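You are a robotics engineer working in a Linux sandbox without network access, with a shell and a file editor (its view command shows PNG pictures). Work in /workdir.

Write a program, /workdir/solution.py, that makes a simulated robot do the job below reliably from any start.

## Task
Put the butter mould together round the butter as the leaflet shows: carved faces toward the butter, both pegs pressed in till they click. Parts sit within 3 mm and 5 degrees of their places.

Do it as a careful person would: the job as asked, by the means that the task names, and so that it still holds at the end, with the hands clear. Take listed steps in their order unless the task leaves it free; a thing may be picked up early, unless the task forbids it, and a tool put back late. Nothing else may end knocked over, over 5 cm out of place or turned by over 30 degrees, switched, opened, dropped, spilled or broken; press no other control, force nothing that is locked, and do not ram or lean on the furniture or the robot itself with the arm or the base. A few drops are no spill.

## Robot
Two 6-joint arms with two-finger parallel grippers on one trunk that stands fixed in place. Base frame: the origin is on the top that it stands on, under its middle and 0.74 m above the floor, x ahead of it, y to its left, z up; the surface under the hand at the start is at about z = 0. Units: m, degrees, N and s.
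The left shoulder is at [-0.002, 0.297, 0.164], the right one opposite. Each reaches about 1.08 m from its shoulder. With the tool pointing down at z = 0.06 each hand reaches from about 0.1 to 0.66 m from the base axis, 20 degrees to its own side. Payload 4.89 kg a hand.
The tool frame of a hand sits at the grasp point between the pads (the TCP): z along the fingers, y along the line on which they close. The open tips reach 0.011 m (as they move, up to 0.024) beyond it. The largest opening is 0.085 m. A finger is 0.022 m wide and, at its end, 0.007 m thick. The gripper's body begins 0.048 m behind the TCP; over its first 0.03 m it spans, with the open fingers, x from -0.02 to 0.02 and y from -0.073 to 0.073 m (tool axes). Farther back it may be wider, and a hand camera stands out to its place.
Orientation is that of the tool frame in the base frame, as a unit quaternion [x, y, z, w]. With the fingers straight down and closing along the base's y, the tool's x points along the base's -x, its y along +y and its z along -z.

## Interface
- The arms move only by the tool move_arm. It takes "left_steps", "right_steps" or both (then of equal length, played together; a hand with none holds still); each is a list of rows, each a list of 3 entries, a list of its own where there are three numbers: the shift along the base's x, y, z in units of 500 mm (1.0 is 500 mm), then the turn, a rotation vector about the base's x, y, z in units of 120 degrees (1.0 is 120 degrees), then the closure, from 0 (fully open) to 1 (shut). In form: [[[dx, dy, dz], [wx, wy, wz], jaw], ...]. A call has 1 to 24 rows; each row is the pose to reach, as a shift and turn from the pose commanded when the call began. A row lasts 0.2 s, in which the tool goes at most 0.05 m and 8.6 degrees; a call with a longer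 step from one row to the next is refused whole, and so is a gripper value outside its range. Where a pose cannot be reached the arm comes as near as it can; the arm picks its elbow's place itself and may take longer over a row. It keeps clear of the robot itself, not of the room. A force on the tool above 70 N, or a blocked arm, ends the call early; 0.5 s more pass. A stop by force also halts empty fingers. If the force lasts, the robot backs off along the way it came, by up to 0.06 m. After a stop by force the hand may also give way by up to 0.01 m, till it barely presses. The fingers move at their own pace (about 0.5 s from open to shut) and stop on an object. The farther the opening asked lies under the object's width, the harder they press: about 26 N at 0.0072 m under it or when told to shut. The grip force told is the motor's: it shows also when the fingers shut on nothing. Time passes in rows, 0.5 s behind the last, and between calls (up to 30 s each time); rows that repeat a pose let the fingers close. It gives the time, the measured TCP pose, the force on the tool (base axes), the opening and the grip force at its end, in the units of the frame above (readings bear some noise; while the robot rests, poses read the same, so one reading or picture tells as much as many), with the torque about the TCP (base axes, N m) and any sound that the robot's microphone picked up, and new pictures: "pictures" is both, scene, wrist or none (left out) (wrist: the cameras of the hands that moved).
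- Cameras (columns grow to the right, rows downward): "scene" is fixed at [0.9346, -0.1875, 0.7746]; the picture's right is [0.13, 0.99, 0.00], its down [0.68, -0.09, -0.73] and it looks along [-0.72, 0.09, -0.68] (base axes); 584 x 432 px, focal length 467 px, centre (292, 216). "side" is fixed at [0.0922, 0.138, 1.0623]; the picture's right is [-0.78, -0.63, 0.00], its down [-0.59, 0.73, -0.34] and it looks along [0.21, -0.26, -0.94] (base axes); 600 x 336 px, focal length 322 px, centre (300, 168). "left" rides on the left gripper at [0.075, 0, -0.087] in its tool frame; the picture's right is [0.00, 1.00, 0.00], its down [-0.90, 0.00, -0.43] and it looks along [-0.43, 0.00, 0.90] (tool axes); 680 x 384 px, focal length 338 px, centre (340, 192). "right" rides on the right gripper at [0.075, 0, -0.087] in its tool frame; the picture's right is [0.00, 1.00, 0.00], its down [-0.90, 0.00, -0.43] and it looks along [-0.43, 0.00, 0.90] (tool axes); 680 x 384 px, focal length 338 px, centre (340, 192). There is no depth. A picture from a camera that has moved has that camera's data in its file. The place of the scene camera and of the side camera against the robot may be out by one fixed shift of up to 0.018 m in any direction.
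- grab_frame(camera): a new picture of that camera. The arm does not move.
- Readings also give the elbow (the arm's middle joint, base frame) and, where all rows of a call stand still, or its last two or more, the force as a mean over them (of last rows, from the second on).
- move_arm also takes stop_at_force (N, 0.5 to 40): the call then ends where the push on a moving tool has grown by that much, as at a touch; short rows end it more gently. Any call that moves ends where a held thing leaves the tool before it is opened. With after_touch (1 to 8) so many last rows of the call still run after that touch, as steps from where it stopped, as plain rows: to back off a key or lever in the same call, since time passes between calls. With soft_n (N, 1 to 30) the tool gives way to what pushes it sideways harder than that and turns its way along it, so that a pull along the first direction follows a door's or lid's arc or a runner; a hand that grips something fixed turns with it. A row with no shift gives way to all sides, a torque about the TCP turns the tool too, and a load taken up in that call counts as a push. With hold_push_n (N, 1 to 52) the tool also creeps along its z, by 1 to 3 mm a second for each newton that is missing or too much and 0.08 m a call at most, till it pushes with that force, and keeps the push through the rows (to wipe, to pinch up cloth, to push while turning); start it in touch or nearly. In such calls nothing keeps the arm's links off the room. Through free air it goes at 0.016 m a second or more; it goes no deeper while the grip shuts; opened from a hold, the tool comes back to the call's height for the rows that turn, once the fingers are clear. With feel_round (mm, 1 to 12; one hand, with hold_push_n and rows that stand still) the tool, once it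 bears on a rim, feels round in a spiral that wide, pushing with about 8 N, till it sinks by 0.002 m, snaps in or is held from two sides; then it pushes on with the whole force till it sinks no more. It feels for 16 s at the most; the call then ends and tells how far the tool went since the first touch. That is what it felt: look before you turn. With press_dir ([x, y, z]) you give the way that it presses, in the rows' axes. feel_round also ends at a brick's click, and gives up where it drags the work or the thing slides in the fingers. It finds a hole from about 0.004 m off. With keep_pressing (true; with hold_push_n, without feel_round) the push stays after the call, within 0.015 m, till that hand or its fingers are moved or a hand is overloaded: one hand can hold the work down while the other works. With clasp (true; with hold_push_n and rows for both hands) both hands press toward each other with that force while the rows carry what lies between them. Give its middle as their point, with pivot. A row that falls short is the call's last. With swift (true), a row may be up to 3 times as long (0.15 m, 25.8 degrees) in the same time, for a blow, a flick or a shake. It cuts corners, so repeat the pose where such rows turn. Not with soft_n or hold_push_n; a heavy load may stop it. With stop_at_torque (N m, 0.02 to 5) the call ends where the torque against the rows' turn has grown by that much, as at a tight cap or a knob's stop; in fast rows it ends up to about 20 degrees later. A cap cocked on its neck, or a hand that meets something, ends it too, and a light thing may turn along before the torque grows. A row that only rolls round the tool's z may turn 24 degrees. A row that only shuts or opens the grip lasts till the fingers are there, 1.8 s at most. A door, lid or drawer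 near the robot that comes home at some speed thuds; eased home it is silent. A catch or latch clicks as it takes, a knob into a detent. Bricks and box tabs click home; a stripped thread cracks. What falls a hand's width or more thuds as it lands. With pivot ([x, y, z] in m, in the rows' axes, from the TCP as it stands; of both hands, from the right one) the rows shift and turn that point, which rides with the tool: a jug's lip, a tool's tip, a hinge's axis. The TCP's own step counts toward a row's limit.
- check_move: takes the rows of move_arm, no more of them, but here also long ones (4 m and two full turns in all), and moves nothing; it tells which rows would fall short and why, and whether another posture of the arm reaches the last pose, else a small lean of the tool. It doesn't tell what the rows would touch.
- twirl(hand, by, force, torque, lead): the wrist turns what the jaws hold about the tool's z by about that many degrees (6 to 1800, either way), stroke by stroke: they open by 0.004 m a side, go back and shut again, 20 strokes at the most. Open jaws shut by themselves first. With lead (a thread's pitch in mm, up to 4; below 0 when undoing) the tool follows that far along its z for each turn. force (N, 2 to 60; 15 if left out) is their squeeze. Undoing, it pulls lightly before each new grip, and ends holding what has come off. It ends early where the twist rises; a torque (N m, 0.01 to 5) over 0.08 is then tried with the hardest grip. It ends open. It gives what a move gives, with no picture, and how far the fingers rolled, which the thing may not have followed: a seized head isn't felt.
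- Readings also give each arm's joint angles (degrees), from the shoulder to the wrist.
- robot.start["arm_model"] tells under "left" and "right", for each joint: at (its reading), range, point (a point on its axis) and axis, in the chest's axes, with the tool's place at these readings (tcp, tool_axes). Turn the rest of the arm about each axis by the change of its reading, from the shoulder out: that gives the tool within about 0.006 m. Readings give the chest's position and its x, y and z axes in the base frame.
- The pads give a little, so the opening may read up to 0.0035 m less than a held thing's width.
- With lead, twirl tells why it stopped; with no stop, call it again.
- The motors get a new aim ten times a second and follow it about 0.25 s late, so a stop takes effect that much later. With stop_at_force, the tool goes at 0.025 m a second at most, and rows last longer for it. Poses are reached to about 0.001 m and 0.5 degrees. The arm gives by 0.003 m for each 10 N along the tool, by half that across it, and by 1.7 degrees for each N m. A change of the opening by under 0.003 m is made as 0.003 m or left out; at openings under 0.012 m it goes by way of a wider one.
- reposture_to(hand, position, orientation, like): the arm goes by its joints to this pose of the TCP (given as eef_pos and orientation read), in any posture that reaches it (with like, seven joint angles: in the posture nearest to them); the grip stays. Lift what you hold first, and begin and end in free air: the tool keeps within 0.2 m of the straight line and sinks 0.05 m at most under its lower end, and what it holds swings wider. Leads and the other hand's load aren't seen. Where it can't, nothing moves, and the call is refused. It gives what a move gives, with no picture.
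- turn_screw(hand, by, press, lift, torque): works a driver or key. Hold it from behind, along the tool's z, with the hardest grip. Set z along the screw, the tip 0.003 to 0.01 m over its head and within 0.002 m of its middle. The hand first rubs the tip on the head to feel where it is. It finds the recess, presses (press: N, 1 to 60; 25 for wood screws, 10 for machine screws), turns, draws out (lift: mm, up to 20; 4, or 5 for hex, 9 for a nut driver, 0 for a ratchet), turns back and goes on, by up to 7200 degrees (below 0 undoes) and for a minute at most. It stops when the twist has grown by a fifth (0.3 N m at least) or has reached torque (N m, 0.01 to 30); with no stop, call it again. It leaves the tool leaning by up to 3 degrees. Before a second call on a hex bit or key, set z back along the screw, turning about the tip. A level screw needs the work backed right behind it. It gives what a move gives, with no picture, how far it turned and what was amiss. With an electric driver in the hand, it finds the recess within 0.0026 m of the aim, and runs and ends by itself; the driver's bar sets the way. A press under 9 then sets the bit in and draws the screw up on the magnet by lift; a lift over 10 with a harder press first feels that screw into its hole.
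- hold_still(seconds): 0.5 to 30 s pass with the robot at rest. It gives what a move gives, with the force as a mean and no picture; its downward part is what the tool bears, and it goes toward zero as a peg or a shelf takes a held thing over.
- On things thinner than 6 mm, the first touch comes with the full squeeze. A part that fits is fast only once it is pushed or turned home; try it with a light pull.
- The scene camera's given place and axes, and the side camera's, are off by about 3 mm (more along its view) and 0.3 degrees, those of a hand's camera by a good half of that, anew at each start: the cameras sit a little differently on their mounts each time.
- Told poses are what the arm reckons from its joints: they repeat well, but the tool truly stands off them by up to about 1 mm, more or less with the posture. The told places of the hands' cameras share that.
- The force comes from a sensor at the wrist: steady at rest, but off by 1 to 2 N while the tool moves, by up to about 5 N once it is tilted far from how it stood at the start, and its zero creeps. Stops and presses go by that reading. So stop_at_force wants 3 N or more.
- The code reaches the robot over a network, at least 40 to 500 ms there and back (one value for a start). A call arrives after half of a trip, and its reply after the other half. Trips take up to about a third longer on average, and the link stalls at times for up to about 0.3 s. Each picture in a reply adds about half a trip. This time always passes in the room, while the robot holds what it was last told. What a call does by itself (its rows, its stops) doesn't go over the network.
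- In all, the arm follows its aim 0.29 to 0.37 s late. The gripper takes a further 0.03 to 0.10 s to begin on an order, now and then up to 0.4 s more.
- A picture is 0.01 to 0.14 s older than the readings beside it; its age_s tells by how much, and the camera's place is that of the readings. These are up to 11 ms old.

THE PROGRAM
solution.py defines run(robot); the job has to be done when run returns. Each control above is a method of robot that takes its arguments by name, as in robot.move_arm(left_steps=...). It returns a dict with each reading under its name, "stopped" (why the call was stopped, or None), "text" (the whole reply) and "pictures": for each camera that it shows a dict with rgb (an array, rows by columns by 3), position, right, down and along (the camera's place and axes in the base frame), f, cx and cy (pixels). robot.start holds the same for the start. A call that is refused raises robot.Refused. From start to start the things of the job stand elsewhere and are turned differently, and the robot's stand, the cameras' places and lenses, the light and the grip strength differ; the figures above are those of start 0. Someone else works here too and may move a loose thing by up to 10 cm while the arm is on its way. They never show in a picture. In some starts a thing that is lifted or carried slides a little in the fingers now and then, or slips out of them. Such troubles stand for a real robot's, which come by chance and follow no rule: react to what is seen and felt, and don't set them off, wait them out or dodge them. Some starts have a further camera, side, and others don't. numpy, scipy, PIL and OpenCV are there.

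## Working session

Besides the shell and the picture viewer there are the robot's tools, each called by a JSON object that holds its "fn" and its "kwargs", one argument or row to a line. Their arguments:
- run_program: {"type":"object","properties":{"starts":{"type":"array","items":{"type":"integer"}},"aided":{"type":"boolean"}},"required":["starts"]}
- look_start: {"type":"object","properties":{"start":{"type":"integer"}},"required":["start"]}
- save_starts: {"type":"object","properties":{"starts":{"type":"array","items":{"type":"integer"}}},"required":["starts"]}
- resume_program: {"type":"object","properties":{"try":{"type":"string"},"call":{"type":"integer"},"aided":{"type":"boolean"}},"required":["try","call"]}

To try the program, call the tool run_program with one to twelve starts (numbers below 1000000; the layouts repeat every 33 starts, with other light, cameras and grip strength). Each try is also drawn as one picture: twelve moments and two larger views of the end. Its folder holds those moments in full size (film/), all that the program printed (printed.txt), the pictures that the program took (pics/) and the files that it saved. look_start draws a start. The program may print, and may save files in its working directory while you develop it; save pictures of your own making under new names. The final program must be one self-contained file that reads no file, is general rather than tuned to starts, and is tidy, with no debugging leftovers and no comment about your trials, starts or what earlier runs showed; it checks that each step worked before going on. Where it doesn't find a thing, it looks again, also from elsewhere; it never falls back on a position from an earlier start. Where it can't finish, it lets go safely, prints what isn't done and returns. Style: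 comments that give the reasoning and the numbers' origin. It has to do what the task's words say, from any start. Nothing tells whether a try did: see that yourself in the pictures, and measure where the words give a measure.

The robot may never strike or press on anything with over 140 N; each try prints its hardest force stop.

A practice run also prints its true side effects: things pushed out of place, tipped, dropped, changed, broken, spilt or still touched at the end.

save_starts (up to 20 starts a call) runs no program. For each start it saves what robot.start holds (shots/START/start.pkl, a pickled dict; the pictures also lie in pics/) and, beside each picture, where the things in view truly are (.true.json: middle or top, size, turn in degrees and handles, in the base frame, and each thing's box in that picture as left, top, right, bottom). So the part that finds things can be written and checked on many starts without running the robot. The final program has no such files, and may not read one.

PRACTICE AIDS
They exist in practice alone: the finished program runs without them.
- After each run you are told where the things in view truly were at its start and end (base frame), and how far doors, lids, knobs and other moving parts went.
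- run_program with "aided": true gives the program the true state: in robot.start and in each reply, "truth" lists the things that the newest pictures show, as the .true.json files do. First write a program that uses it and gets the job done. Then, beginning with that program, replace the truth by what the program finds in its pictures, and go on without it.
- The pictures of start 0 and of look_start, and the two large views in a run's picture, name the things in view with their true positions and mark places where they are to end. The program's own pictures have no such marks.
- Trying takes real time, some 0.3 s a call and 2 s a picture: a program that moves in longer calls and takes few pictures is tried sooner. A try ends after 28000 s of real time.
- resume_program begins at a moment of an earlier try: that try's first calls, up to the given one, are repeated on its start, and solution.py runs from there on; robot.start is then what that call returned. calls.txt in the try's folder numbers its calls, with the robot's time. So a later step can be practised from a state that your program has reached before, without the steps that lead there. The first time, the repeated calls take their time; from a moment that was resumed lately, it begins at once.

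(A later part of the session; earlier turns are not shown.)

View /workdir/runs/027_start123/film.png

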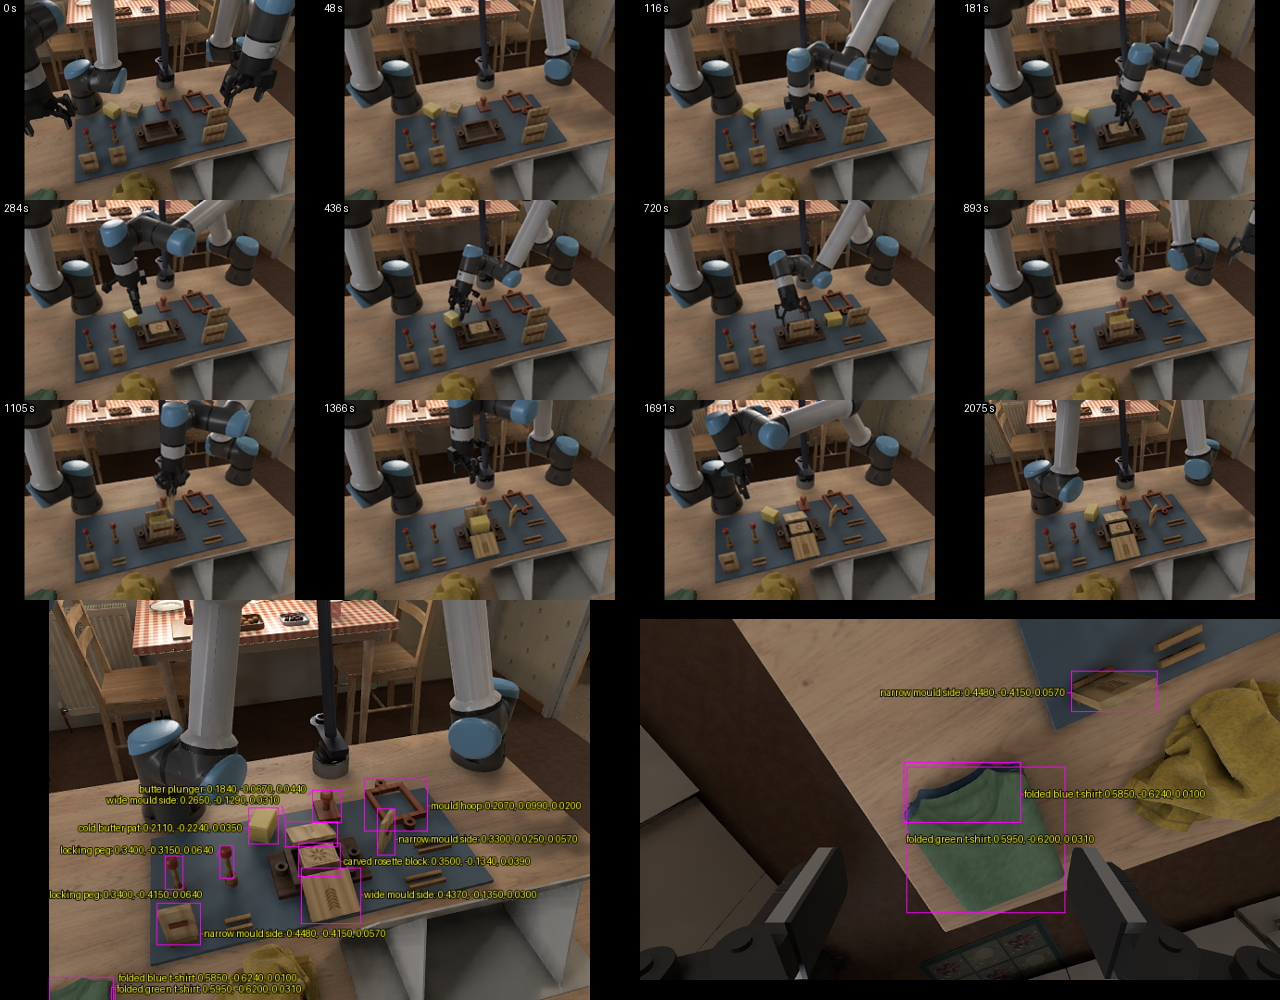

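```bash
cd /workdir; ls runs/027_start123/pics | grep png | tr '\n' ' ' | head -c 5000; echo
```

```text
000_left.png 000_right.png 000_scene.png 000_side.png 007_right.png 009_right.png 012_right.png 016_right.png 019_right.png 029_left.png 032_left.png 035_left.png 039_left.png 042_left.png 046_left.png 051_left.png 057_left.png 062_left.png 066_left.png 077_left.png 081_left.png 084_left.png 089_left.png 095_left.png 1001_left.png 1006_left.png 1010_left.png 1014_left.png 1023_left.png 1026_left.png 1029_left.png 1033_left.png 1039_left.png 1043_left.png 1047_left.png 1056_left.png 1059_left.png 1067_right.png 1071_right.png 1076_right.png 1081_right.png 1085_right.png 1095_right.png 1098_right.png 1106_left.png 1110_left.png 1115_left.png 1127_left.png 1132_left.png 1135_left.png 1139_left.png 1143_left.png 1152_right.png 1156_right.png 1161_right.png 1184_right.png 1189_right.png 1192_right.png 1195_right.png 1199_right.png 120_left.png 125_left.png 129_left.png 133_left.png 138_left.png 142_left.png 146_left.png 151_left.png 172_left.png 178_left.png 181_left.png 186_left.png 190_left.png 195_left.png 199_left.png 204_left.png 227_left.png 233_left.png 236_left.png 240_left.png 244_left.png 247_left.png 251_left.png 255_left.png 280_left.png 283_left.png 286_left.png 289_left.png 294_left.png 298_left.png 303_left.png 323_left.png 328_left.png 337_left.png 340_left.png 344_left.png 348_left.png 353_left.png 357_left.png 361_left.png 371_left.png 374_left.png 377_left.png 380_left.png 384_left.png 388_left.png 397_right.png 401_right.png 406_right.png 419_right.png 423_right.png 432_right.png 435_right.png 438_right.png 441_right.png 446_right.png 450_right.png 459_left.png 463_left.png 468_left.png 475_left.png 478_left.png 482_left.png 485_left.png 494_right.png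 498_right.png 503_right.png 514_right.png 519_right.png 528_right.png 531_right.png 539_left.png 544_left.png 549_left.png 554_left.png 558_left.png 567_left.png 570_left.png 578_right.png 582_right.png 587_right.png 591_right.png 595_right.png 607_right.png 610_right.png 614_right.png 618_right.png 623_right.png 628_right.png 633_right.png 642_right.png 645_right.png 648_right.png 652_right.png 657_right.png 678_right.png 681_right.png 689_left.png 693_left.png 698_left.png 704_left.png 708_left.png 719_left.png 722_left.png 725_left.png 729_left.png 734_left.png 738_left.png 743_left.png 752_left.png 755_left.png 759_left.png 763_left.png 768_left.png 790_left.png 793_left.png 796_left.png 799_left.png 806_right.png 808_right.png 810_right.png 813_right.png 816_right.png 823_left.png 825_left.png 827_left.png 830_left.png 832_left.png 836_left.png 840_left.png 845_left.png 868_left.png 871_left.png 876_left.png 879_left.png 882_left.png 886_left.png 891_left.png 927_left.png 930_left.png 934_left.png 938_left.png 941_left.png 946_left.png 951_left.png 962_left.png 966_left.png 975_left.png 978_left.png 981_left.png 984_left.png 988_left.png 991_left.png 997_left.png 
```

```bash
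cd /workdir; cat src/30_vision.py
```

```text
# ------------------------------------------------------------------------------------------------
# Seeing. Only the hand cameras are used: they come close, and they share the hand's own error.
# ------------------------------------------------------------------------------------------------

WORK_AREA = (0.06, 0.56, -0.66, 0.46)       # x from, to, y from, to: what the hands can get over
# Something else of a part's colour can draw a whole search to it, but not one made patch by patch.
PATCHES = [(x, x + 0.25, y, y + 0.28) for x in (0.06, 0.31) for y in (-0.66, -0.38, -0.1, 0.18)]
# How far off a guess may be, in mm and degrees: of what stands level, and of what may lie anyhow.
LEVEL, ANYHOW = (10, 10, 0.5, 0.5, 0.5, 15), (10, 10, 4, 12, 12, 15)

# In log(value + 14) of an sRGB picture a change of exposure or white balance is a mere offset.
TOE = 14.0
# Each material in the plane (log R/G, log G/B) of a balanced picture, from pixel statistics:
# hue (degrees), spread across it, saturation and its spread, log R and its spread.
MATERIALS = [(DARK, 35, 0.026, 0.25, 0.055, 4.00, 0.26),
             (CHERRY, 29, 0.040, 0.46, 0.080, 4.48, 0.30),
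             (PALE, 61, 0.020, 0.32, 0.070, 4.55, 0.32),        # in the shade
             (PALE, 56, 0.012, 0.25, 0.045, 4.92, 0.16),        # facing the light
             (YELLOW, 79, 0.025, 0.46, 0.060, 4.80, 0.30),
             (RED, 8, 0.040, 0.62, 0.120, 4.46, 0.26),
             (BLUE, -141, 0.030, 0.20, 0.050, 4.08, 0.28),
             (TABLE, 45, 0.015, 0.20, 0.040, 4.88, 0.20),
             (BLACK, 20, 0.040, 0.02, 0.050, 4.00, 0.70)]


def sample(image, pixels):
    """The image's values at these (column, row) positions, interpolated."""
    if not len(pixels):
        return np.zeros(pixels.shape[:-1] + image.shape[2:], np.float32)
    flat = np.asarray(pixels, np.float32).reshape(len(pixels), -1, 2)
    values = cv2.remap(image, flat, None, cv2.INTER_LINEAR, borderMode=cv2.BORDER_REPLICATE)
    return values.reshape(pixels.shape[:-1] + image.shape[2:])


class Camera:
    """What is learnt about one hand camera: its colour balance and its error on the mount."""

    def __init__(self):
        self.gain = np.ones(3, np.float32)
        self.mount = np.eye(4)

    def balance(self, views):
        """The blue board and the wooden top fill the work area; half-way between them lies grey."""
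        x, y = np.mgrid[0.10:0.50:0.005, -0.60:0.40:0.005]
        ground = np.c_[x.ravel(), y.ravel(), np.zeros(x.size)]
        logs = []
        for view in views:
            pixels = view.project(ground)
            logs.append(np.log(sample(view.rgb, pixels[view.shows(pixels)]) + TOE))
        logs = np.vstack(logs)
        warmth = logs[:, 0] - logs[:, 2]
        warm = warmth > np.percentile(warmth, [10, 85]).mean()
        grey = (np.median(logs[~warm], 0) + np.percentile(logs[warm], 62, axis=0)) / 2
        self.gain = (89 / np.exp(grey)).astype(np.float32)


class View:
    """One picture of a hand camera."""

    def __init__(self, picture, camera, tool, opening):
        self.camera = camera
        self.rgb = cv2.GaussianBlur(np.asarray(picture["rgb"], np.float32), (0, 0), 0.6)
        self.told = pose_of(np.transpose([picture[axis] for axis in ("right", "down", "along")]),
                            picture["position"])
        self.focal = picture["f"]
        self.centre = np.array([picture["cx"], picture["cy"]]) - 0.5
        self.free = 1 - self.mask([Thing(make_fingers(opening, margin=1), tool)])
        self.free[:3] = self.free[-3:] = self.free[:, :3] = self.free[:, -3:] = 0

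    @property
    def pose(self):
        return self.told @ self.camera.mount

    @property
    def eye(self):
        return self.pose[:3, 3]

    @cached_property
    def tones(self):
        return (self.rgb + TOE) * self.camera.gain

    @cached_property
    def belief(self):
        """For each material, the probability that a pixel shows it."""
        red, green, blue = cv2.split(np.log(cv2.GaussianBlur(self.tones, (0, 0), 0.8)))
        odds = [0.0] * (BLACK + 1)
        for tint, hue, across, saturation, along, light, spread in MATERIALS:
            c, s = float(np.cos(hue * DEG)), float(np.sin(hue * DEG))
            off = (((c * (green - blue) - s * (red - green)) / across) ** 2
                   + ((c * (red - green) + s * (green - blue) - saturation) / along) ** 2
                   + ((red - light) / spread) ** 2)
            odds[tint] += (1 + off / 9) ** -6 / (across * along * spread)       # Student's t
        total = sum(odds) + 0.3             # leaves room for colours that are none of these
        return [each / total for each in odds]

    def project(self, points):
        seen = apply(inverse(self.pose), points)
        return seen[..., :2] / np.maximum(seen[..., 2:], 0.005) * self.focal + self.centre

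    def rays(self, pixels):
        seen = np.c_[(pixels - self.centre) / self.focal, np.ones(len(pixels))]
        return unit(seen @ self.pose[:3, :3].T)

    def shows(self, pixels):
        """Whether these pixels are in the picture and not covered by the fingers."""
        return sample(self.free, pixels) > 0.99

    def mask(self, things):
        covered = np.zeros(self.rgb.shape[:2], np.float32)
        for thing in things:
            for hull in thing.shape.hulls:
                pixels = self.project(apply(thing.pose, hull)).round().astype(np.int32)
                cv2.fillConvexPoly(covered, cv2.convexHull(pixels), 1)
        return covered


def match_edges(thing, view, others, span):
    """Looks for the thing's visible edges within span pixels of where they should be.

    Gives a row for each edge point: the point, pixels across the edge for each metre that the
    point moves, the offset of the edge found, a weight, and whether it is part of the outline.
    """
    eye = view.eye
    points, ways = thing.shape.edges(apply(inverse(thing.pose), eye))
    points, ways = apply(thing.pose, points), ways @ thing.pose[:3, :3].T
    pixels = view.project(points)
    along = unit(view.project(points + 0.1 * MM * ways) - pixels)
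    across = along[:, ::-1] * [-1, 1]
    keep = view.shows(pixels + 2 * across) & view.shows(pixels - 2 * across)
    points, pixels, along, across = points[keep], pixels[keep], along[keep], across[keep]

    # A ray to the point and one to either side tell whether it is hidden, and what meets there.
    probes = np.vstack([pixels, pixels - 1.5 * across, pixels + 1.5 * across])
    depth, index, colour, normal = (a.reshape(3, len(pixels), *a.shape[1:])
                                    for a in cast([thing, *others], eye, view.rays(probes)))
    depth, far = np.minimum(depth, 9.0), length(points - eye)
    outline = colour[1] != colour[2]
    crease = ((normal[1] * normal[2]).sum(1) < 0.8) | (abs(depth[1] - depth[2]) > 5 * MM)
    covered = ((index[1:] > 0) & (depth[1:] < far - 3 * MM)).any(0)
    keep = (depth[0] > far - 0.5 * MM) & ~covered & (index[1:] == 0).any(0)
    keep &= outline | (crease & (span <= 4))        # creases are only told apart from close by
    if not keep.any():
        return np.zeros((0, 9))
    first = index[1] == 0
    own = np.where(first, colour[1], colour[2])[keep]
    across = np.where(first[:, None], across, -across)[keep]        # now it points outward
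    points, pixels, along, outline = points[keep], pixels[keep], along[keep], outline[keep]

    offsets = np.arange(-span - 2.5, span + 2.6, 0.5)
    line = pixels[:, None] + across[:, None] * offsets[:, None]
    tones = sum(sample(view.tones, line + k * along[:, None]) for k in (-1.5, 0, 1.5)) / 3
    mean = tones.mean(1, keepdims=True)
    step = (tones[:, 6:-4] - tones[:, 4:-6]) / length(mean)[..., None]
    # Shadows and grain change the brightness only, so an outline goes mostly by the change of tint.
    brighter = (step * unit(mean)).sum(2)
    strength = np.sqrt(length(step) ** 2 - np.where(outline, 0.9, 0.8)[:, None] * brighter ** 2)
    trust = np.full(strength.shape, 0.4)
    for tint in np.unique(own[outline]):
        rows = outline & (own == tint)
        belief = sample(view.belief[tint], line[rows])
        trust[rows] = (0.2 + 0.8 * belief[:, :-10]) * (1 - 0.8 * belief[:, 10:])

    offsets = offsets[5:-5]
    score = np.sqrt(strength) * trust * np.exp(-(offsets / span) ** 2)
    peaks = (strength[:, 1:-1] > strength[:, :-2]) & (strength[:, 1:-1] >= strength[:, 2:])
    rows, best = np.arange(len(points)), (score[:, 1:-1] * peaks).argmax(1) + 1
    before, at, after = (strength[rows, best + k] for k in (-1, 0, 1))
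    offset = offsets[best] + np.clip((after - before) / (2 * at - before - after + 1e-9), -1, 1) / 4
    weight = peaks.any(1) * trust[rows, best] * np.clip(at / 0.025 - 0.2, 0, 1)
    lever = np.stack([((view.project(points + 0.01 * MM * axis) - pixels) * across).sum(1)
                      for axis in np.eye(3)], 1) / (0.01 * MM)
    return np.c_[points, lever, offset, weight, outline]


def levers(matches, frame):
    """How the matches move with a shift (mm) and a turn (degrees) in the axes of frame."""
    arm, lever, axes = matches[:, :3] - frame[:3, 3], matches[:, 3:6], frame[:3, :3]
    return np.c_[lever @ axes * MM, np.cross(arm, lever) @ axes * DEG]


def nudge(change):
    return shift(*change[:3] * MM) @ turn(*change[3:])


def robust_step(jacobian, matches, span, stiffness, so_far):
    """One least squares step that ignores stray matches; stiffness pulls so_far back to zero."""
    step = np.zeros(len(so_far))
    for scale in (1.0, 0.6, 0.4, 0.3):
        left = matches[:, 6] - jacobian @ step
        weight = matches[:, 7] / (1 + (left / (scale * span)) ** 2) ** 2 * (2 / span) ** 2
        normal = jacobian.T @ (jacobian * weight[:, None]) + np.diag(stiffness)
        step = np.linalg.solve(normal, jacobian.T @ (weight * matches[:, 6]) - stiffness * so_far)
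    return step


class Sighting(Thing):
    """A thing at a pose, with how well the pictures bear that out."""

    def __init__(self, shape, pose, views, others):
        super().__init__(shape, pose)
        matches = np.vstack([match_edges(self, view, others, 4) for view in views])
        hits = np.minimum(1, matches[:, 7] / 0.35) * np.exp(-(matches[:, 6] / 1.5) ** 2)
        counts = np.where(matches[:, 8] > 0, 1, 0.15)
        self.seen = counts.sum()
        self.edge_share = hits @ counts / (self.seen + 3)
        self.colour_share = self.check_colours(views, others)

    def check_colours(self, views, others):
        """The share of it that has the right colour; a small red ledge counts as much as the rest."""
        points, distance, _ = self.shape.cloud
        points = apply(self.pose, points[distance < -0.8 * MM][:900])
        beliefs = {}
        for view in views:
            pixels = view.project(points)
            pixels = pixels[view.shows(pixels)]
            _, index, colour, _ = cast([self, *others], view.eye, view.rays(pixels))
            for tint in np.unique(colour[index == 0]):
                spots = pixels[(index == 0) & (colour == tint)]
                beliefs.setdefault(tint, []).extend(sample(view.belief[tint], spots))
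        counts = [min(len(each), 25) for each in beliefs.values()]
        return np.dot([np.mean(each) for each in beliefs.values()], counts) / (sum(counts) + 1e-9)

    @property
    def quality(self):
        return self.edge_share * min(1.0, self.colour_share / 0.7)


def fit(thing, views, others, slack, spans=(10, 6, 4, 3, 2), frame=None):
    """Moves the thing onto its edges in the views.

    slack says how far off it may well be: shifts (mm) and turns (degrees) in the axes of frame,
    which by default are the base's axes at its middle.
    """
    frame = shift(*thing.middle) if frame is None else frame
    within = inverse(frame) @ thing.pose
    change, stiffness = np.zeros(6), 1 / np.square(slack, dtype=float)
    for span in spans:
        moved = Thing(thing.shape, frame @ nudge(change) @ within)
        matches = np.vstack([match_edges(moved, view, others, span) for view in views])
        jacobian = levers(matches, frame @ shift(*change[:3] * MM))
        change += robust_step(jacobian, matches, span, stiffness, change)
    return Sighting(thing.shape, frame @ nudge(change) @ within, views, others)


def standing(pose):
    """The pose, set upright on the board."""
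    return shift(*pose[:2, 3], BOARD_TOP) @ turn(z=yaw_of(pose))


def calibrate(camera, views, things, others):
    """Finds the camera's mount error: the one with which views from all sides agree on the things."""
    # The mount is good to about 2 mm and 0.2 degrees; what stands on the board is level and at
    # its height, which fixes the one direction that turning the hand does not reveal.
    slack = [2, 2, 3, 0.2, 0.2, 0.2] + [4, 4, 0.05, 0.1, 0.1, 2] * len(things)
    change, stiffness = np.zeros(len(slack)), 1 / np.square(slack)
    for thing in things:
        thing.pose = standing(thing.pose)
    frames = [shift(*thing.middle) for thing in things]
    within = [inverse(frame) @ thing.pose for frame, thing in zip(frames, things)]
    camera.mount = np.eye(4)
    for span in (10, 6, 4, 3, 2, 2):
        blocks, found = [], []
        for view, (k, thing) in itertools.product(views, enumerate(things)):
            matches = match_edges(thing, view, [t for t in things + others if t is not thing], span)
            block = np.zeros((len(matches), len(slack)))
            block[:, :6] = -levers(matches, view.pose)
            block[:, 6 * k + 6:6 * k + 12] = levers(matches, frames[k])
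            blocks.append(block)
            found.append(matches)
        change += robust_step(np.vstack(blocks), np.vstack(found), span, stiffness, change)
        camera.mount = nudge(change[:6])
        for k, thing in enumerate(things):
            thing.pose = frames[k] @ nudge(change[6 * k + 6:6 * k + 12]) @ within[k]


def propose_upright(shape, views, known, area):
    """The likeliest upright poses in area: where the shape's colours fill it and end at its skin."""
    cell = 4 * MM
    pad = int((length(shape.corners).max() + 30 * MM) / cell)
    xs = np.arange(area[0] - pad * cell, area[1] + pad * cell, cell)
    ys = np.arange(area[2] - pad * cell, area[3] + pad * cell, cell)
    ground = np.stack([*np.meshgrid(xs, ys, indexing="ij"), np.zeros((len(xs), len(ys)))], 2)
    unexplained = [view.free * (1 - cv2.dilate(view.mask(known), np.ones((5, 5)))) for view in views]
    layers = {}

    def layer(tint, level):
        """How much the views agree on this colour, over the whole area at one height."""
        if (tint, level) not in layers:
            total, seen = 0.0, 0.3
            for view, usable in zip(views, unexplained):
                pixels = view.project(ground + [0, 0, level * cell])
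                weight = sample(usable, pixels)
                total, seen = total + weight * sample(view.belief[tint], pixels), seen + weight
            layers[tint, level] = total / seen
        return layers[tint, level]

    points, distance, colours = shape.cloud
    inside = np.flatnonzero(distance < -1.5 * MM)[:90]
    around = np.flatnonzero(abs(distance - 10 * MM) < 3 * MM)[:110]
    chosen = np.r_[inside, around]
    votes = np.r_[np.full(len(inside), 1 / len(inside)), np.full(len(around), -1 / len(around))]

    found = []
    for yaw in range(0, 360, 12):
        pose = shift(z=BOARD_TOP) @ turn(z=yaw)
        score = np.zeros((len(xs) - 2 * pad, len(ys) - 2 * pad), np.float32)
        cells = np.round(apply(pose, points[chosen]) / cell).astype(int)
        for (i, j, level), tint, vote in zip(cells, colours[chosen], votes.tolist()):
            score += vote * layer(tint, level)[pad + i:i - pad, pad + j:j - pad]
        for _ in range(3):
            i, j = np.unravel_index(score.argmax(), score.shape)
            found.append((score[i, j], Thing(shape, shift(xs[pad + i], ys[pad + j]) @ pose)))
            score[max(0, i - 8):i + 9, max(0, j - 8):j + 9] = -1
    return best_apart([entry for entry in found if entry[0] > 0.1])


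def propose_tumbled(shape, views, known, area, relief, random):
    """The likeliest poses of a part that may lie or lean anyhow, also on top of other things.

    Random poses climb toward those in which its outline covers the most of its own colours. What
    is hidden counts neither way, unless it would be buried in the relief.
    """
    points, normals, colours = (each[:150] for each in shape.skin)
    points, tints = points - shape.middle, np.unique(colours)
    channel = (colours[:, None] == tints) / np.sqrt((colours[:, None] == tints).mean(0))
    maps = [evidence(view, tints, known) for view in views]

    def score(axes, middles):
        where = (points @ axes.transpose(0, 2, 1) + middles[:, None]).astype(np.float32)
        facing, total = (normals @ axes.transpose(0, 2, 1)).astype(np.float32), 0.0
        buried = relief.depth(where[:, :, None]) > 3 * MM
        for view, image in zip(views, maps):
            values, to_eye = sample(image, view.project(where)), view.eye - where
            far = length(to_eye)
            in_sight = far < values[..., -1] + 5 * MM
            gain = np.where(in_sight, (values[..., :-1] * channel).sum(2), -0.6 * buried)
            total = total + (gain * np.maximum(0, (facing * to_eye).sum(2)) / far ** 3).sum(1)
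        return total

    spots = random.uniform((area[0], area[2], 0), (area[1], area[3], 0.16), (200, 300, 3))
    promise = sum(sample(image, view.project(spots))[..., :-1].max(2) for view, image in zip(views, maps))
    spots = spots.reshape(-1, 3)[np.argsort(-promise.ravel())[:250]]
    axes = Rotation.random(4000, random).as_matrix()
    middles = random.choice(spots, 4000) - np.einsum("nij,nj->ni", axes, random.choice(points, 4000))
    scores = score(axes, middles)
    for count, tries, strides in ((200, 6, (8, 8, 6, 6, 5, 4, 4)), (32, 16, np.geomspace(5, 0.7, 14))):
        axes, middles, scores = (each[np.argsort(-scores)[:count]] for each in (axes, middles, scores))
        for stride in strides:
            steps = random.normal(0, stride * MM, (2, count * tries, 3))
            turns = Rotation.from_rotvec(steps[0] * 2 / shape.reach).as_matrix()
            new_axes, new_middles = turns @ axes.repeat(tries, 0), steps[1] + middles.repeat(tries, 0)
            new = score(new_axes, new_middles)
            best = new.reshape(count, tries).argmax(1) + np.arange(count) * tries
            best = best[new[best] > scores]
            axes[best // tries], middles[best // tries] = new_axes[best], new_middles[best]
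            scores[best // tries] = new[best]
    return best_apart([(value, Thing(shape, pose_of(turned, middle) @ shift(*-shape.middle)))
                       for value, turned, middle in zip(scores, axes, middles) if value > 0])


def evidence(view, tints, known):
    """For each pixel, how it speaks for something new of each tint, and how far the known is."""
    rows, columns = view.free.shape
    pixels = np.stack(np.meshgrid(np.arange(0.5, columns, 2), np.arange(0.5, rows, 2)), 2)
    rays = view.rays(pixels.reshape(-1, 2))
    depth, _, colour, _ = cast(known, view.eye, rays)
    depth = np.minimum(depth, view.eye[2] / np.maximum(0.1, -rays[:, 2]))
    depth, colour = (cv2.resize(np.float32(each).reshape(pixels.shape[:2]), (columns, rows),
                                interpolation=cv2.INTER_NEAREST) for each in (depth, colour))
    layers = []
    for tint in tints:
        explained = cv2.dilate(np.float32(colour == tint), np.ones((5, 5)))
        gain = np.minimum(view.belief[tint] - 0.35, 1 - explained) * view.free
        layers.append(cv2.GaussianBlur(gain, (0, 0), 2))
    return np.dstack([*layers, depth]).astype(np.float32)


def best_apart(scored):
    """The five best of these (score, thing) that clearly differ."""
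    best = []
    for _, thing in sorted(scored, key=lambda entry: -entry[0]):
        if len(best) < 5 and not any(is_near(thing, other.pose, 20 * MM, 30) for other in best):
            best.append(thing)
    return best


def find_board(views, others):
    """The largest blue patch at the board's height, turned so that its x points away from the robot."""
    ground = np.mgrid[0:0.7:0.004, -0.8:0.6:0.004, BOARD_TOP:1].squeeze().transpose(1, 2, 0)
    blue, seen = (sum(sample(view.free * weigh(view), view.project(ground)) for view in views)
                  for weigh in (lambda view: view.belief[BLUE], lambda view: 1))
    patches = cv2.morphologyEx(np.uint8(blue > 0.4 * seen), cv2.MORPH_OPEN, np.ones((5, 5)))
    count, labels, sizes, _ = cv2.connectedComponentsWithStats(patches)
    if count < 2:
        return None
    patch = ground[labels == 1 + sizes[1:, cv2.CC_STAT_AREA].argmax()]
    middle, (first, second), yaw = cv2.minAreaRect(np.float32(patch[:, :2]))
    yaw = (yaw + (first > second) * 90 + 90) % 180 - 90
    guess = Thing(BOARD, shift(*middle) @ turn(z=yaw))
    return fit(guess, views, others, (10, 10, 0.001, 0.001, 0.001, 15), (30, 20, 10, 6, 4))


def misfit(thing, pose):
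    """How far (m, degrees) the thing is from pose, allowing for its symmetry."""
    shape = thing.shape
    apart = length(thing.middle - apply(pose, shape.middle))
    if shape is PEG:
        return apart, angle_between(thing.pose[:3, 2], pose[:3, 2])
    return apart, min(length(turn_of(inverse(pose @ same) @ thing.pose)) for same in shape.alike)


def is_near(thing, pose, distance, angle):
    apart, turned = misfit(thing, pose)
    return apart <= distance and turned <= angle
```

```bash
cd /workdir; cat src/70_job.py
```

```text
# ------------------------------------------------------------------------------------------------
# The job
# ------------------------------------------------------------------------------------------------

# Where each hand stops (x, y, yaw) to look the work area over from a height of 0.27 m. The yaws
# differ widely, because the camera's error on its mount turns with the hand and so shows.
TOUR = {"right": ((0.32, -0.55, 90), (0.30, -0.36, 20), (0.32, -0.30, 150),
                  (0.36, -0.12, -40), (0.30, -0.15, 90)),
        "left": ((0.30, 0.25, -90), (0.30, 0.08, -10), (0.32, 0.02, -160),
                 (0.34, -0.14, 40), (0.28, -0.17, -90))}
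# Bearings by which an idle arm leaves. The board lies nearer to the right arm, whose shoulder is
# only out of the left hand's way when it has turned its back on it.
PARKING = {"left": (25,), "right": (-25, -60, -95, -130)}
SIDEWAYS = 15 * MM      # kept between things and whatever passes them
# Where a part is lowered (mm, tool axes), at first and whenever it has met an edge. Along the pads a
# single picture tells its place least well: to 0.5 mm, and on average 0.3 mm too near the camera.
OFFSETS = ((0.3, 0), (1, 0), (-0.4, 0), (1.7, 0), (-1.1, 0), (0.3, 1.3), (0.3, -1.3), (2.9, 0), (-2.3, 0))
# A part is in its place when less than 3.5 mm above it, since any edge that it can land on is 6 mm
# up or more. A peg is once it is through the hoop: pulled out again, it would drag the hoop along.
WITHIN = {PEG: 65}
MOVES_A_STEP = 14       # a fallen part may take a push and three grips, and may fall again

# load is the part in the tool's frame, origin the pose from which it was taken.
Hold = namedtuple("Hold", "load width origin")


def track(part, views, others):
    """The part's pose by these views; a setback if the last one should show it and does not."""
    if Sighting(part.shape, part.pose, views[-1:], others).seen < 15:
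        return part.pose
    pose = fit(part, views, others, (6, 6, 1, 3, 3, 6), (20, 12, 8, 5, 3, 3)).pose
    last = Sighting(part.shape, pose, views[-1:], others)
    # In the hand's shadow as little as 0.3 of its colour is right; where it is gone, none is.
    if last.edge_share < (CREDIBLE if last.colour_share < 0.6 else PASSABLE) or last.colour_share < 0.15:
        raise Setback(f"the {part.shape.name} is not where it was seen")
    return pose


class Job:
    def __init__(self, robot):
        self.arms = [Arm(robot, "right"), Arm(robot, "left")]
        self.arm = None                 # the one at work; the other is parked
        self.hold = None
        self.scene = Scene()
        self.clicked = set()            # the steps of the pegs that were heard to click
        self.unchecked = None           # a point round which things have to be looked at
        self.moves = Counter()          # how many were made for each step
        self.tours = self.misses = self.setbacks = 0

    # ---- getting about and looking ----

    def use(self, arm):
        if arm is not self.arm:
            other = self.arms[arm is self.arms[0]]
            other.swing(PARKING[other.side])
            was_parked, self.arm = self.arm, arm
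            if was_parked:
                arm.swing(PARKING[arm.side][::-1])

    def tour(self):
        """Pictures of the whole work area by both hands, from new sides each time."""
        views, extra = [], (0, 25, -25, 12, -12)[self.tours % 5]
        self.tours += 1
        for arm in self.arms:
            self.use(arm)
            arm.move(at_height(arm.pose, max(arm.pose[2, 3], 0.21)))
            arm.ask_opening(FULL_OPENING)
            for x, y, yaw in TOUR[arm.side]:
                arm.follow(arm.across(arm.pose, shift(x, y, 0.27) @ turn(z=yaw + extra) @ DOWN))
                views.append(arm.look())
        return views

    def look_round(self, point, count):
        """Pictures of point from up to count sides, a quarter turn apart."""
        relief, views = Relief(self.scene.obstacles(), SIDEWAYS), []
        # This puts point in the picture's middle, 0.29 m away and 36 degrees off the vertical.
        poses = [shift(*point) @ turn(z=yaw) @ DOWN @ turn(y=-10) @ shift(0.05, 0, -0.17)
                 for yaw in np.arange(45, 360, 90) + 20 * self.setbacks]

        def bother(arm):        # least at half its reach, and without a change of arms
            return abs(arm.radius(point) - 0.48) - 0.15 * (arm is self.arm)

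        for arm in sorted(self.arms, key=bother):
            if len(views) < min(count, 3):
                self.use(arm)
                arm.ask_opening(FULL_OPENING)
                twist = arm.wrist(arm.pose)[1]
                for pose in sorted(poses, key=lambda pose: abs(arm.wrist(pose)[1] - twist)):
                    pose = shift(z=max(0, arm.lift(pose, relief))) @ pose
                    if len(views) < count and arm.reaches(way := arm.route(arm.pose, pose, relief)):
                        arm.follow(way)
                        views.append(arm.look())
        return views

    def survey(self):
        """The first look: finds all things and, by them, the cameras' colour balance and mounts."""
        scene = self.scene = Scene()
        views = self.tour()
        own = {arm.camera: [view for view in views if view.camera is arm.camera] for arm in self.arms}
        for camera in own:
            camera.balance(own[camera])
        scene.find_mould(views)
        for camera in own:
            calibrate(camera, own[camera], [scene.foot], [])
        scene.find_missing(views)
        level = [scene.foot] + [part for part in scene.loose if part.shape in HOLDERS]
        for camera in own:
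            calibrate(camera, own[camera], level, scene.things(*level))
        scene.board = find_board(views, scene.things())
        if not scene.board:
            raise Setback("the board is not to be seen")
        scene.find_missing(views)

    def take_stock(self, after_setback):
        """Brings the scene up to date: first where something has happened, then everywhere if need be."""
        if not self.scene.board:
            self.survey()
        scene, point, lost = self.scene, self.unchecked, False
        if point is not None:
            views = self.look_round(point, 4 if after_setback else 2)
            by_the_mould = scene.foot.distance([point * [1, 1, 0]])[0] < 0.1
            lost = len(views) < 2 or (by_the_mould and not scene.align(views))
            if not lost:
                gone = scene.review(views, point, 0.15)
                if scene.missing() and not after_setback:
                    raise Setback(f"the {scene.missing()[0].name} is not where it was put")
                scene.recover(views, [np.repeat(point[:2], 2) + [-0.18, 0.18] * 2], gone)
        if lost or scene.missing():
            views = self.tour()
            if not scene.align(views):
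                scene.find_mould(views)
                scene.align(views)
            scene.recover(views, PATCHES, scene.review(views, scene.foot.middle, np.inf))
        self.unchecked = None
        self.clicked &= set(scene.seated)

    # ---- moving one part ----

    def choose(self, planner):
        """The best move that an arm can really make, and the way to where it first looks at the part."""
        part = planner.part
        with_part, without = (Relief(self.scene.obstacles(*but), SIDEWAYS) for but in ((), (part,)))
        for goals in planner.stages():
            moves = [move for arm in self.arms for move in planner.moves(arm, part.pose, goals, 8)]
            best = min(moves, key=lambda move: move.cost, default=None)
            # Moves of about the same cost are grouped by arm, as a change of arms takes a while.
            moves.sort(key=lambda move: ((move.cost - best.cost) // 2, move.arm is not best.arm, move.cost))
            for move in moves:
                arm, path, load = move.arm, list(part.pose @ move.path), Thing(part.shape, inverse(move.grip))
                over = self.tool_at(move.goal, load.pose, move.goal.way[0])
                put = self.tool_at(move.goal, load.pose, (0, 0))
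                self.use(arm)
                for hover in (path[0] @ shift(z=-0.11), path[0] @ shift(z=-0.06)):
                    way = arm.route(arm.pose, hover, with_part)
                    if gap(arm.body(hover, FULL_OPENING), planner.obstacles) > 5 * MM and arm.reaches(
                            way, path[:1], arm.route(path[-1], over, without, load), [put], [put @ BACK_OFF]):
                        return move, way
                arm.doubtful += [path[0], put]
        return None

    def take(self, part, move, way):
        """Closes in on the part with a look at each stop, as someone may move it meanwhile."""
        arm, views, others = self.arm, [], self.scene.things(part)
        arm.ask_opening(FULL_OPENING)
        arm.follow(way)
        for back in (45 * MM, 40 * MM):
            views.append(arm.look())
            part.pose = track(part, views, others)
            self.scene.ground(part)
            arm.ask_opening(move.opening)
            arm.settle(part.pose @ move.path[0] @ shift(z=-back))
        path = list(part.pose @ move.path)
        arm.play(straight(arm.pose, path[0], 3 * MM), stop_at_force=5)
        try:
            if not is_at(arm.pose, path[0], 3 * MM, 3):
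                raise Setback(f"the fingers met something on their way to the {part.shape.name}")
            if not is_near(part, track(part, [arm.look()], others), 8 * MM, 10):
                raise Setback(f"the {part.shape.name} has moved between the fingers")
            if path[1:]:
                arm.follow(through(path, 4 * MM), stop_at_force=12)
            self.pinch(part.shape, move.width)
        except Setback:
            self.let_go(move.opening)
            raise
        self.scene.loose.remove(part)
        taken = path[-1] @ inverse(move.grip)
        self.hold = Hold(Thing(part.shape, inverse(arm.pose) @ taken), move.width, taken)

    def pinch(self, shape, width):
        arm = self.arm
        if shape is BUTTER:
            # It gives 1 mm for 2.2 N, can be lifted with 1.6 N and keeps a dent from 7 N on. The
            # fingers overshoot on a long stroke and make none under 3 mm, so they close from 3.3 mm
            # away, a little farther each time, until the squeeze is just enough.
            for ask in width - np.arange(0.75, 3, 0.25) * MM:
                arm.open_to(ask + 3.3 * MM)
                arm.open_to(ask)
                # The squeeze reads 0.5 N off, so it is averaged with what the opening implies.
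                if arm.squeeze > 1.2 and (arm.squeeze + 2.2 * (width - arm.opening) / MM) / 2 > 2.1:
                    break
        else:
            arm.open_to(width - 9 * MM)
        if not self.grips(width):
            raise Setback(f"the fingers missed the {shape.name}")

    def grips(self, width):
        """Whether the fingers press on something this wide; the pads give by up to 3.5 mm."""
        return -4 * MM < self.arm.opening - width < 2.5 * MM and self.arm.squeeze > 0.5

    def let_go(self, opening):
        self.arm.open_to(opening)
        self.hold = None
        self.arm.move(self.arm.pose @ BACK_OFF, 6 * MM)

    def tool_at(self, goal, load, point):
        out, up = np.multiply(point, MM)
        return self.scene.foot.pose @ goal.place @ shift(0, out, up) @ goal.stance @ inverse(load)

    def measure(self, goal):
        """Finds the part in the hand and the mould in one picture, so that the camera's error cancels."""
        arm, load, view = self.arm, self.hold.load, self.arm.look()
        pads = arm.pose @ shift(z=tip_reach(self.hold.width) - 8 * MM)
        # It may have slid along the pads or swung between them; what is round there may also spin.
        spin = 4 if load.shape in (HOOP, PLUNGER) else 0.5
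        slips = [np.eye(4), turn(y=6), turn(y=-6), shift(x=4 * MM), shift(x=-4 * MM),
                 *(shift(*-down * MM * pads[2, :3]) for down in (4, 9)), turn(z=spin), turn(z=-spin)]
        shape = load.shape
        if shape is BUTTER:
            shape = make_butter(*(1 - abs(load.pose[1, :3]) * (1 - arm.opening / self.hold.width)).round(2))
        found = [fit(Thing(shape, pads @ slip @ inverse(pads) @ arm.pose @ load.pose), [view],
                     self.scene.things(), (2, 0.7, 2, 0.7, 3, spin), (16, 10, 6, 4, 3, 2), pads)
                 for slip in slips]
        # One picture tells depth poorly, so a slide is believed only if it fits clearly better.
        seen = max(found, key=lambda seen: seen.edge_share + 0.06 * (seen is found[0]))
        if seen.edge_share < PASSABLE:
            raise Setback(f"the {load.shape.name} has turned in the hand")
        load.pose = inverse(arm.pose) @ seen.pose
        if goal.in_mould and not self.scene.align([view], seen):
            raise Setback("the mould is not where it was seen")

    def lower(self, poses):
        """Goes down by these poses until the part bears; tells how far above the last one that was."""
        arm = self.arm
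        # What comes down on the butter, or is the butter, is not pushed beyond its place.
        beyond, force = (0, 3) if self.hold.load.shape in (BUTTER, PLUNGER) else (3 * MM, 6)
        arm.play(through([arm.pose, *poses[:-1], shift(z=-beyond) @ poses[-1]], 2 * MM), stop_at_force=force)
        if not self.grips(self.hold.width):
            raise Setback(f"the {self.hold.load.shape.name} has left the hand")
        return arm.pose[2, 3] - poses[-1][2, 3]

    def put(self, goal):
        arm, load = self.arm, self.hold.load

        def tool(point=(0, 0)):
            return self.tool_at(goal, load.pose, point)

        above = max(0, arm.pose[2, 3] - tool()[2, 3]) / MM
        if above < WITHIN.get(load.shape, 3.5) and is_near(
                Thing(load.shape, self.hold.origin), tool((0, above)) @ load.pose, 14 * MM, 16):
            # It is in its place and only leans or is a little off, so it needn't come out.
            arm.move(tool((0, above + 1)), 2 * MM, stop_at_force=8)
            self.lower([tool()])
        else:
            arm.move(shift(z=12 * MM) @ arm.pose, 4 * MM, stop_at_force=12)     # in case it is caught
            arm.follow(arm.route(arm.pose, tool(goal.way[0]), Relief(self.scene.obstacles(), SIDEWAYS), load))
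            for aside in OFFSETS:
                self.measure(goal)
                arm.settle(tool(goal.way[1]))
                self.measure(goal)
                offset = shift(*arm.pose[:2, :2] @ aside * MM)
                arm.settle(offset @ tool(goal.way[1]))
                short = self.lower([offset @ tool(point) for point in [*goal.way[2:], (0, 0)]])
                if short < WITHIN.get(load.shape, 3.5) * MM or not goal.in_mould:
                    break
                arm.move(at_height(arm.pose, tool(goal.way[0])[2, 3]), 6 * MM)
            else:
                raise Setback(f"the {load.shape.name} does not go into its place")
        self.scene.loose.append(Thing(load.shape, tool() @ load.pose))
        self.unchecked = self.scene.loose[-1].middle
        self.let_go(self.hold.width + RELEASE)

    def put_back(self):
        """Frees the hand after a setback: what it still holds goes back where it came from."""
        arm, (load, width, origin) = self.arm, self.hold
        if self.grips(width):
            back = origin @ inverse(load.pose)
            if not is_at(arm.pose, back, 15 * MM, 5):
                relief = Relief(self.scene.obstacles(), SIDEWAYS)
                arm.move(shift(z=30 * MM) @ arm.pose, 8 * MM)
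                arm.follow(arm.route(arm.pose, shift(z=60 * MM) @ back, relief, load))
                arm.settle(shift(z=40 * MM) @ back)
            self.lower([back])
            self.scene.loose.append(Thing(load.shape, origin))
        self.let_go(width + RELEASE)

    def push(self, planner):
        """Slides a part that no hand can grip to a better place, if there is a way."""
        relief = Relief(self.scene.obstacles(), SIDEWAYS)
        for arm, tools in itertools.islice(planner.pushes(), 12):
            self.use(arm)
            if arm.reaches(way := arm.route(arm.pose, tools[0] @ BACK_OFF, relief), tools):
                arm.ask_opening(PUSH_OPENING)
                arm.follow(way)
                self.scene.loose.remove(planner.part)
                track(planner.part, [arm.look()], self.scene.things())
                arm.play(through([arm.pose, *tools], 4 * MM), stop_at_force=6)
                return arm.move(arm.pose @ BACK_OFF, 6 * MM)

    def press(self, number):
        """Presses a peg home with the shut fingers, until it is heard to click."""
        relief = Relief(self.scene.obstacles(), SIDEWAYS)
        # The tips begin 8 mm over its head, closed across the mould to keep clear of the narrow side.
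        above = self.scene.seat(number) @ shift(z=PEG.corners[:, 2].max() + 8 * MM + tip_reach(0))
        overs = [above @ turn(z=yaw) @ DOWN for yaw in (0, 180)]
        for arm, over in itertools.product(sorted(self.arms, key=lambda arm: arm is not self.arm), overs):
            self.use(arm)
            if np.isfinite(arm.strain(over[None])) and arm.reaches(way := arm.route(arm.pose, over, relief)):
                break
        else:
            raise Setback("no hand reaches the peg")
        arm.ask_opening(0)
        arm.follow(way)
        arm.settle(over)
        self.unchecked, at_rest, clicks = self.scene.seated[number].middle, arm.force[2], arm.clicks
        arm.play(straight(over, shift(z=-12 * MM) @ over, 2 * MM), stop_at_force=5)
        # The arm gives 3 mm for 10 N, so each step adds about that. Push fits take up to 45 N.
        for _ in range(10):
            if arm.clicks == clicks and arm.force[2] - at_rest < 52:
                arm.play(straight(arm.pose, shift(z=-3.5 * MM) @ arm.pose, 1 * MM))
        arm.play(straight(arm.pose, shift(z=50 * MM) @ arm.pose, 8 * MM))
        if arm.clicks == clicks:
            raise Setback("the peg did not click")
        self.clicked.add(number)

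    # ---- the whole ----

    def open_steps(self):
        return [number for number, step in enumerate(STEPS)
                if number not in (self.clicked if step.shape is PEG else self.scene.seated)]

    def advance(self, number):
        """Makes one move toward getting this step done."""
        scene, step = self.scene, STEPS[number]
        if number in scene.seated:
            return self.press(number)
        # The nearest comes first: one that has fallen on the mould would be in the other's way.
        parts = sorted((part for part in scene.loose if part.shape is step.shape),
                       key=lambda part: length(part.middle - scene.seat(number)[:3, 3]))
        if not parts:
            raise Setback(f"no {step.shape.name} is to be seen")
        part = scene.in_the_way(parts[0], number)
        seats = [] if part else [Goal(step.seat, same, step.way, True) for same in step.shape.alike]
        self.shift_part(part or parts[0], seats, number)

    def shift_part(self, part, seats, number):
        """Takes the part to one of the seats or a stage nearer; without seats, just out of the way."""
        scene, self.unchecked = self.scene, part.middle
        scene.unseat(part)
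        planner = Planner(scene, self.arms, part, seats, 0.7 * self.moves[number])
        # After two failed grips in a row, a part that lies flat is given a new position first.
        stuck = self.misses >= 2 and np.ptp(part.corners[:, 2]) < 30 * MM
        plan = None if stuck else self.choose(planner)
        if not plan:
            self.misses = 0
            last = max(scene.seated, default=0)
            if last > number and length(part.middle[:2] - scene.foot.middle[:2]) < 50 * MM:
                return self.shift_part(scene.seated[last], [], last)       # later parts wall it in
            self.push(planner)
            raise Setback(f"no hand could grip the {part.shape.name} as it lay")
        try:
            self.take(part, *plan)
        except Setback:
            scene.loose.remove(part)
            self.misses += 1
            raise
        clicks, self.misses = self.arm.clicks, 0
        self.put(plan[0].goal)
        if part.shape is PEG and plan[0].goal.in_mould and self.arm.clicks > clicks:
            self.clicked.add(number)

    def work(self):
        number, after_setback = 0, False
        while self.moves[number] <= MOVES_A_STEP:
            try:
                if self.hold:
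                    self.put_back()
                self.take_stock(after_setback)
                if not self.open_steps():
                    return
                number, after_setback = self.open_steps()[0], False
                if self.moves[number] < MOVES_A_STEP:
                    self.advance(number)
            except Setback as setback:
                print(f"Setback with the {STEPS[number].shape.name}: {setback}")
                self.setbacks += 1
                after_setback = True
                if self.hold:
                    self.unchecked = apply(self.arm.pose, self.hold.load.middle) * [1, 1, 0] + [0, 0, 0.04]
            self.moves[number] += 1

    def withdraw(self):
        """Sets down whatever is still held and takes the hands clear, each as far as it will go."""
        if self.hold:
            with suppress(Setback):
                self.lower([at_height(self.arm.pose, 0.03)])
            with suppress(Setback):
                self.let_go(self.hold.width + RELEASE)
        if self.arm:
            with suppress(Setback):
                self.arm.swing(PARKING[self.arm.side][:1])


def run(robot):
    job = Job(robot)
    job.work()
    job.withdraw()
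    left = [STEPS[number].shape.name for number in job.open_steps()]
    print("Not done: " + ", ".join(left) if left else "The mould is put together.")
```

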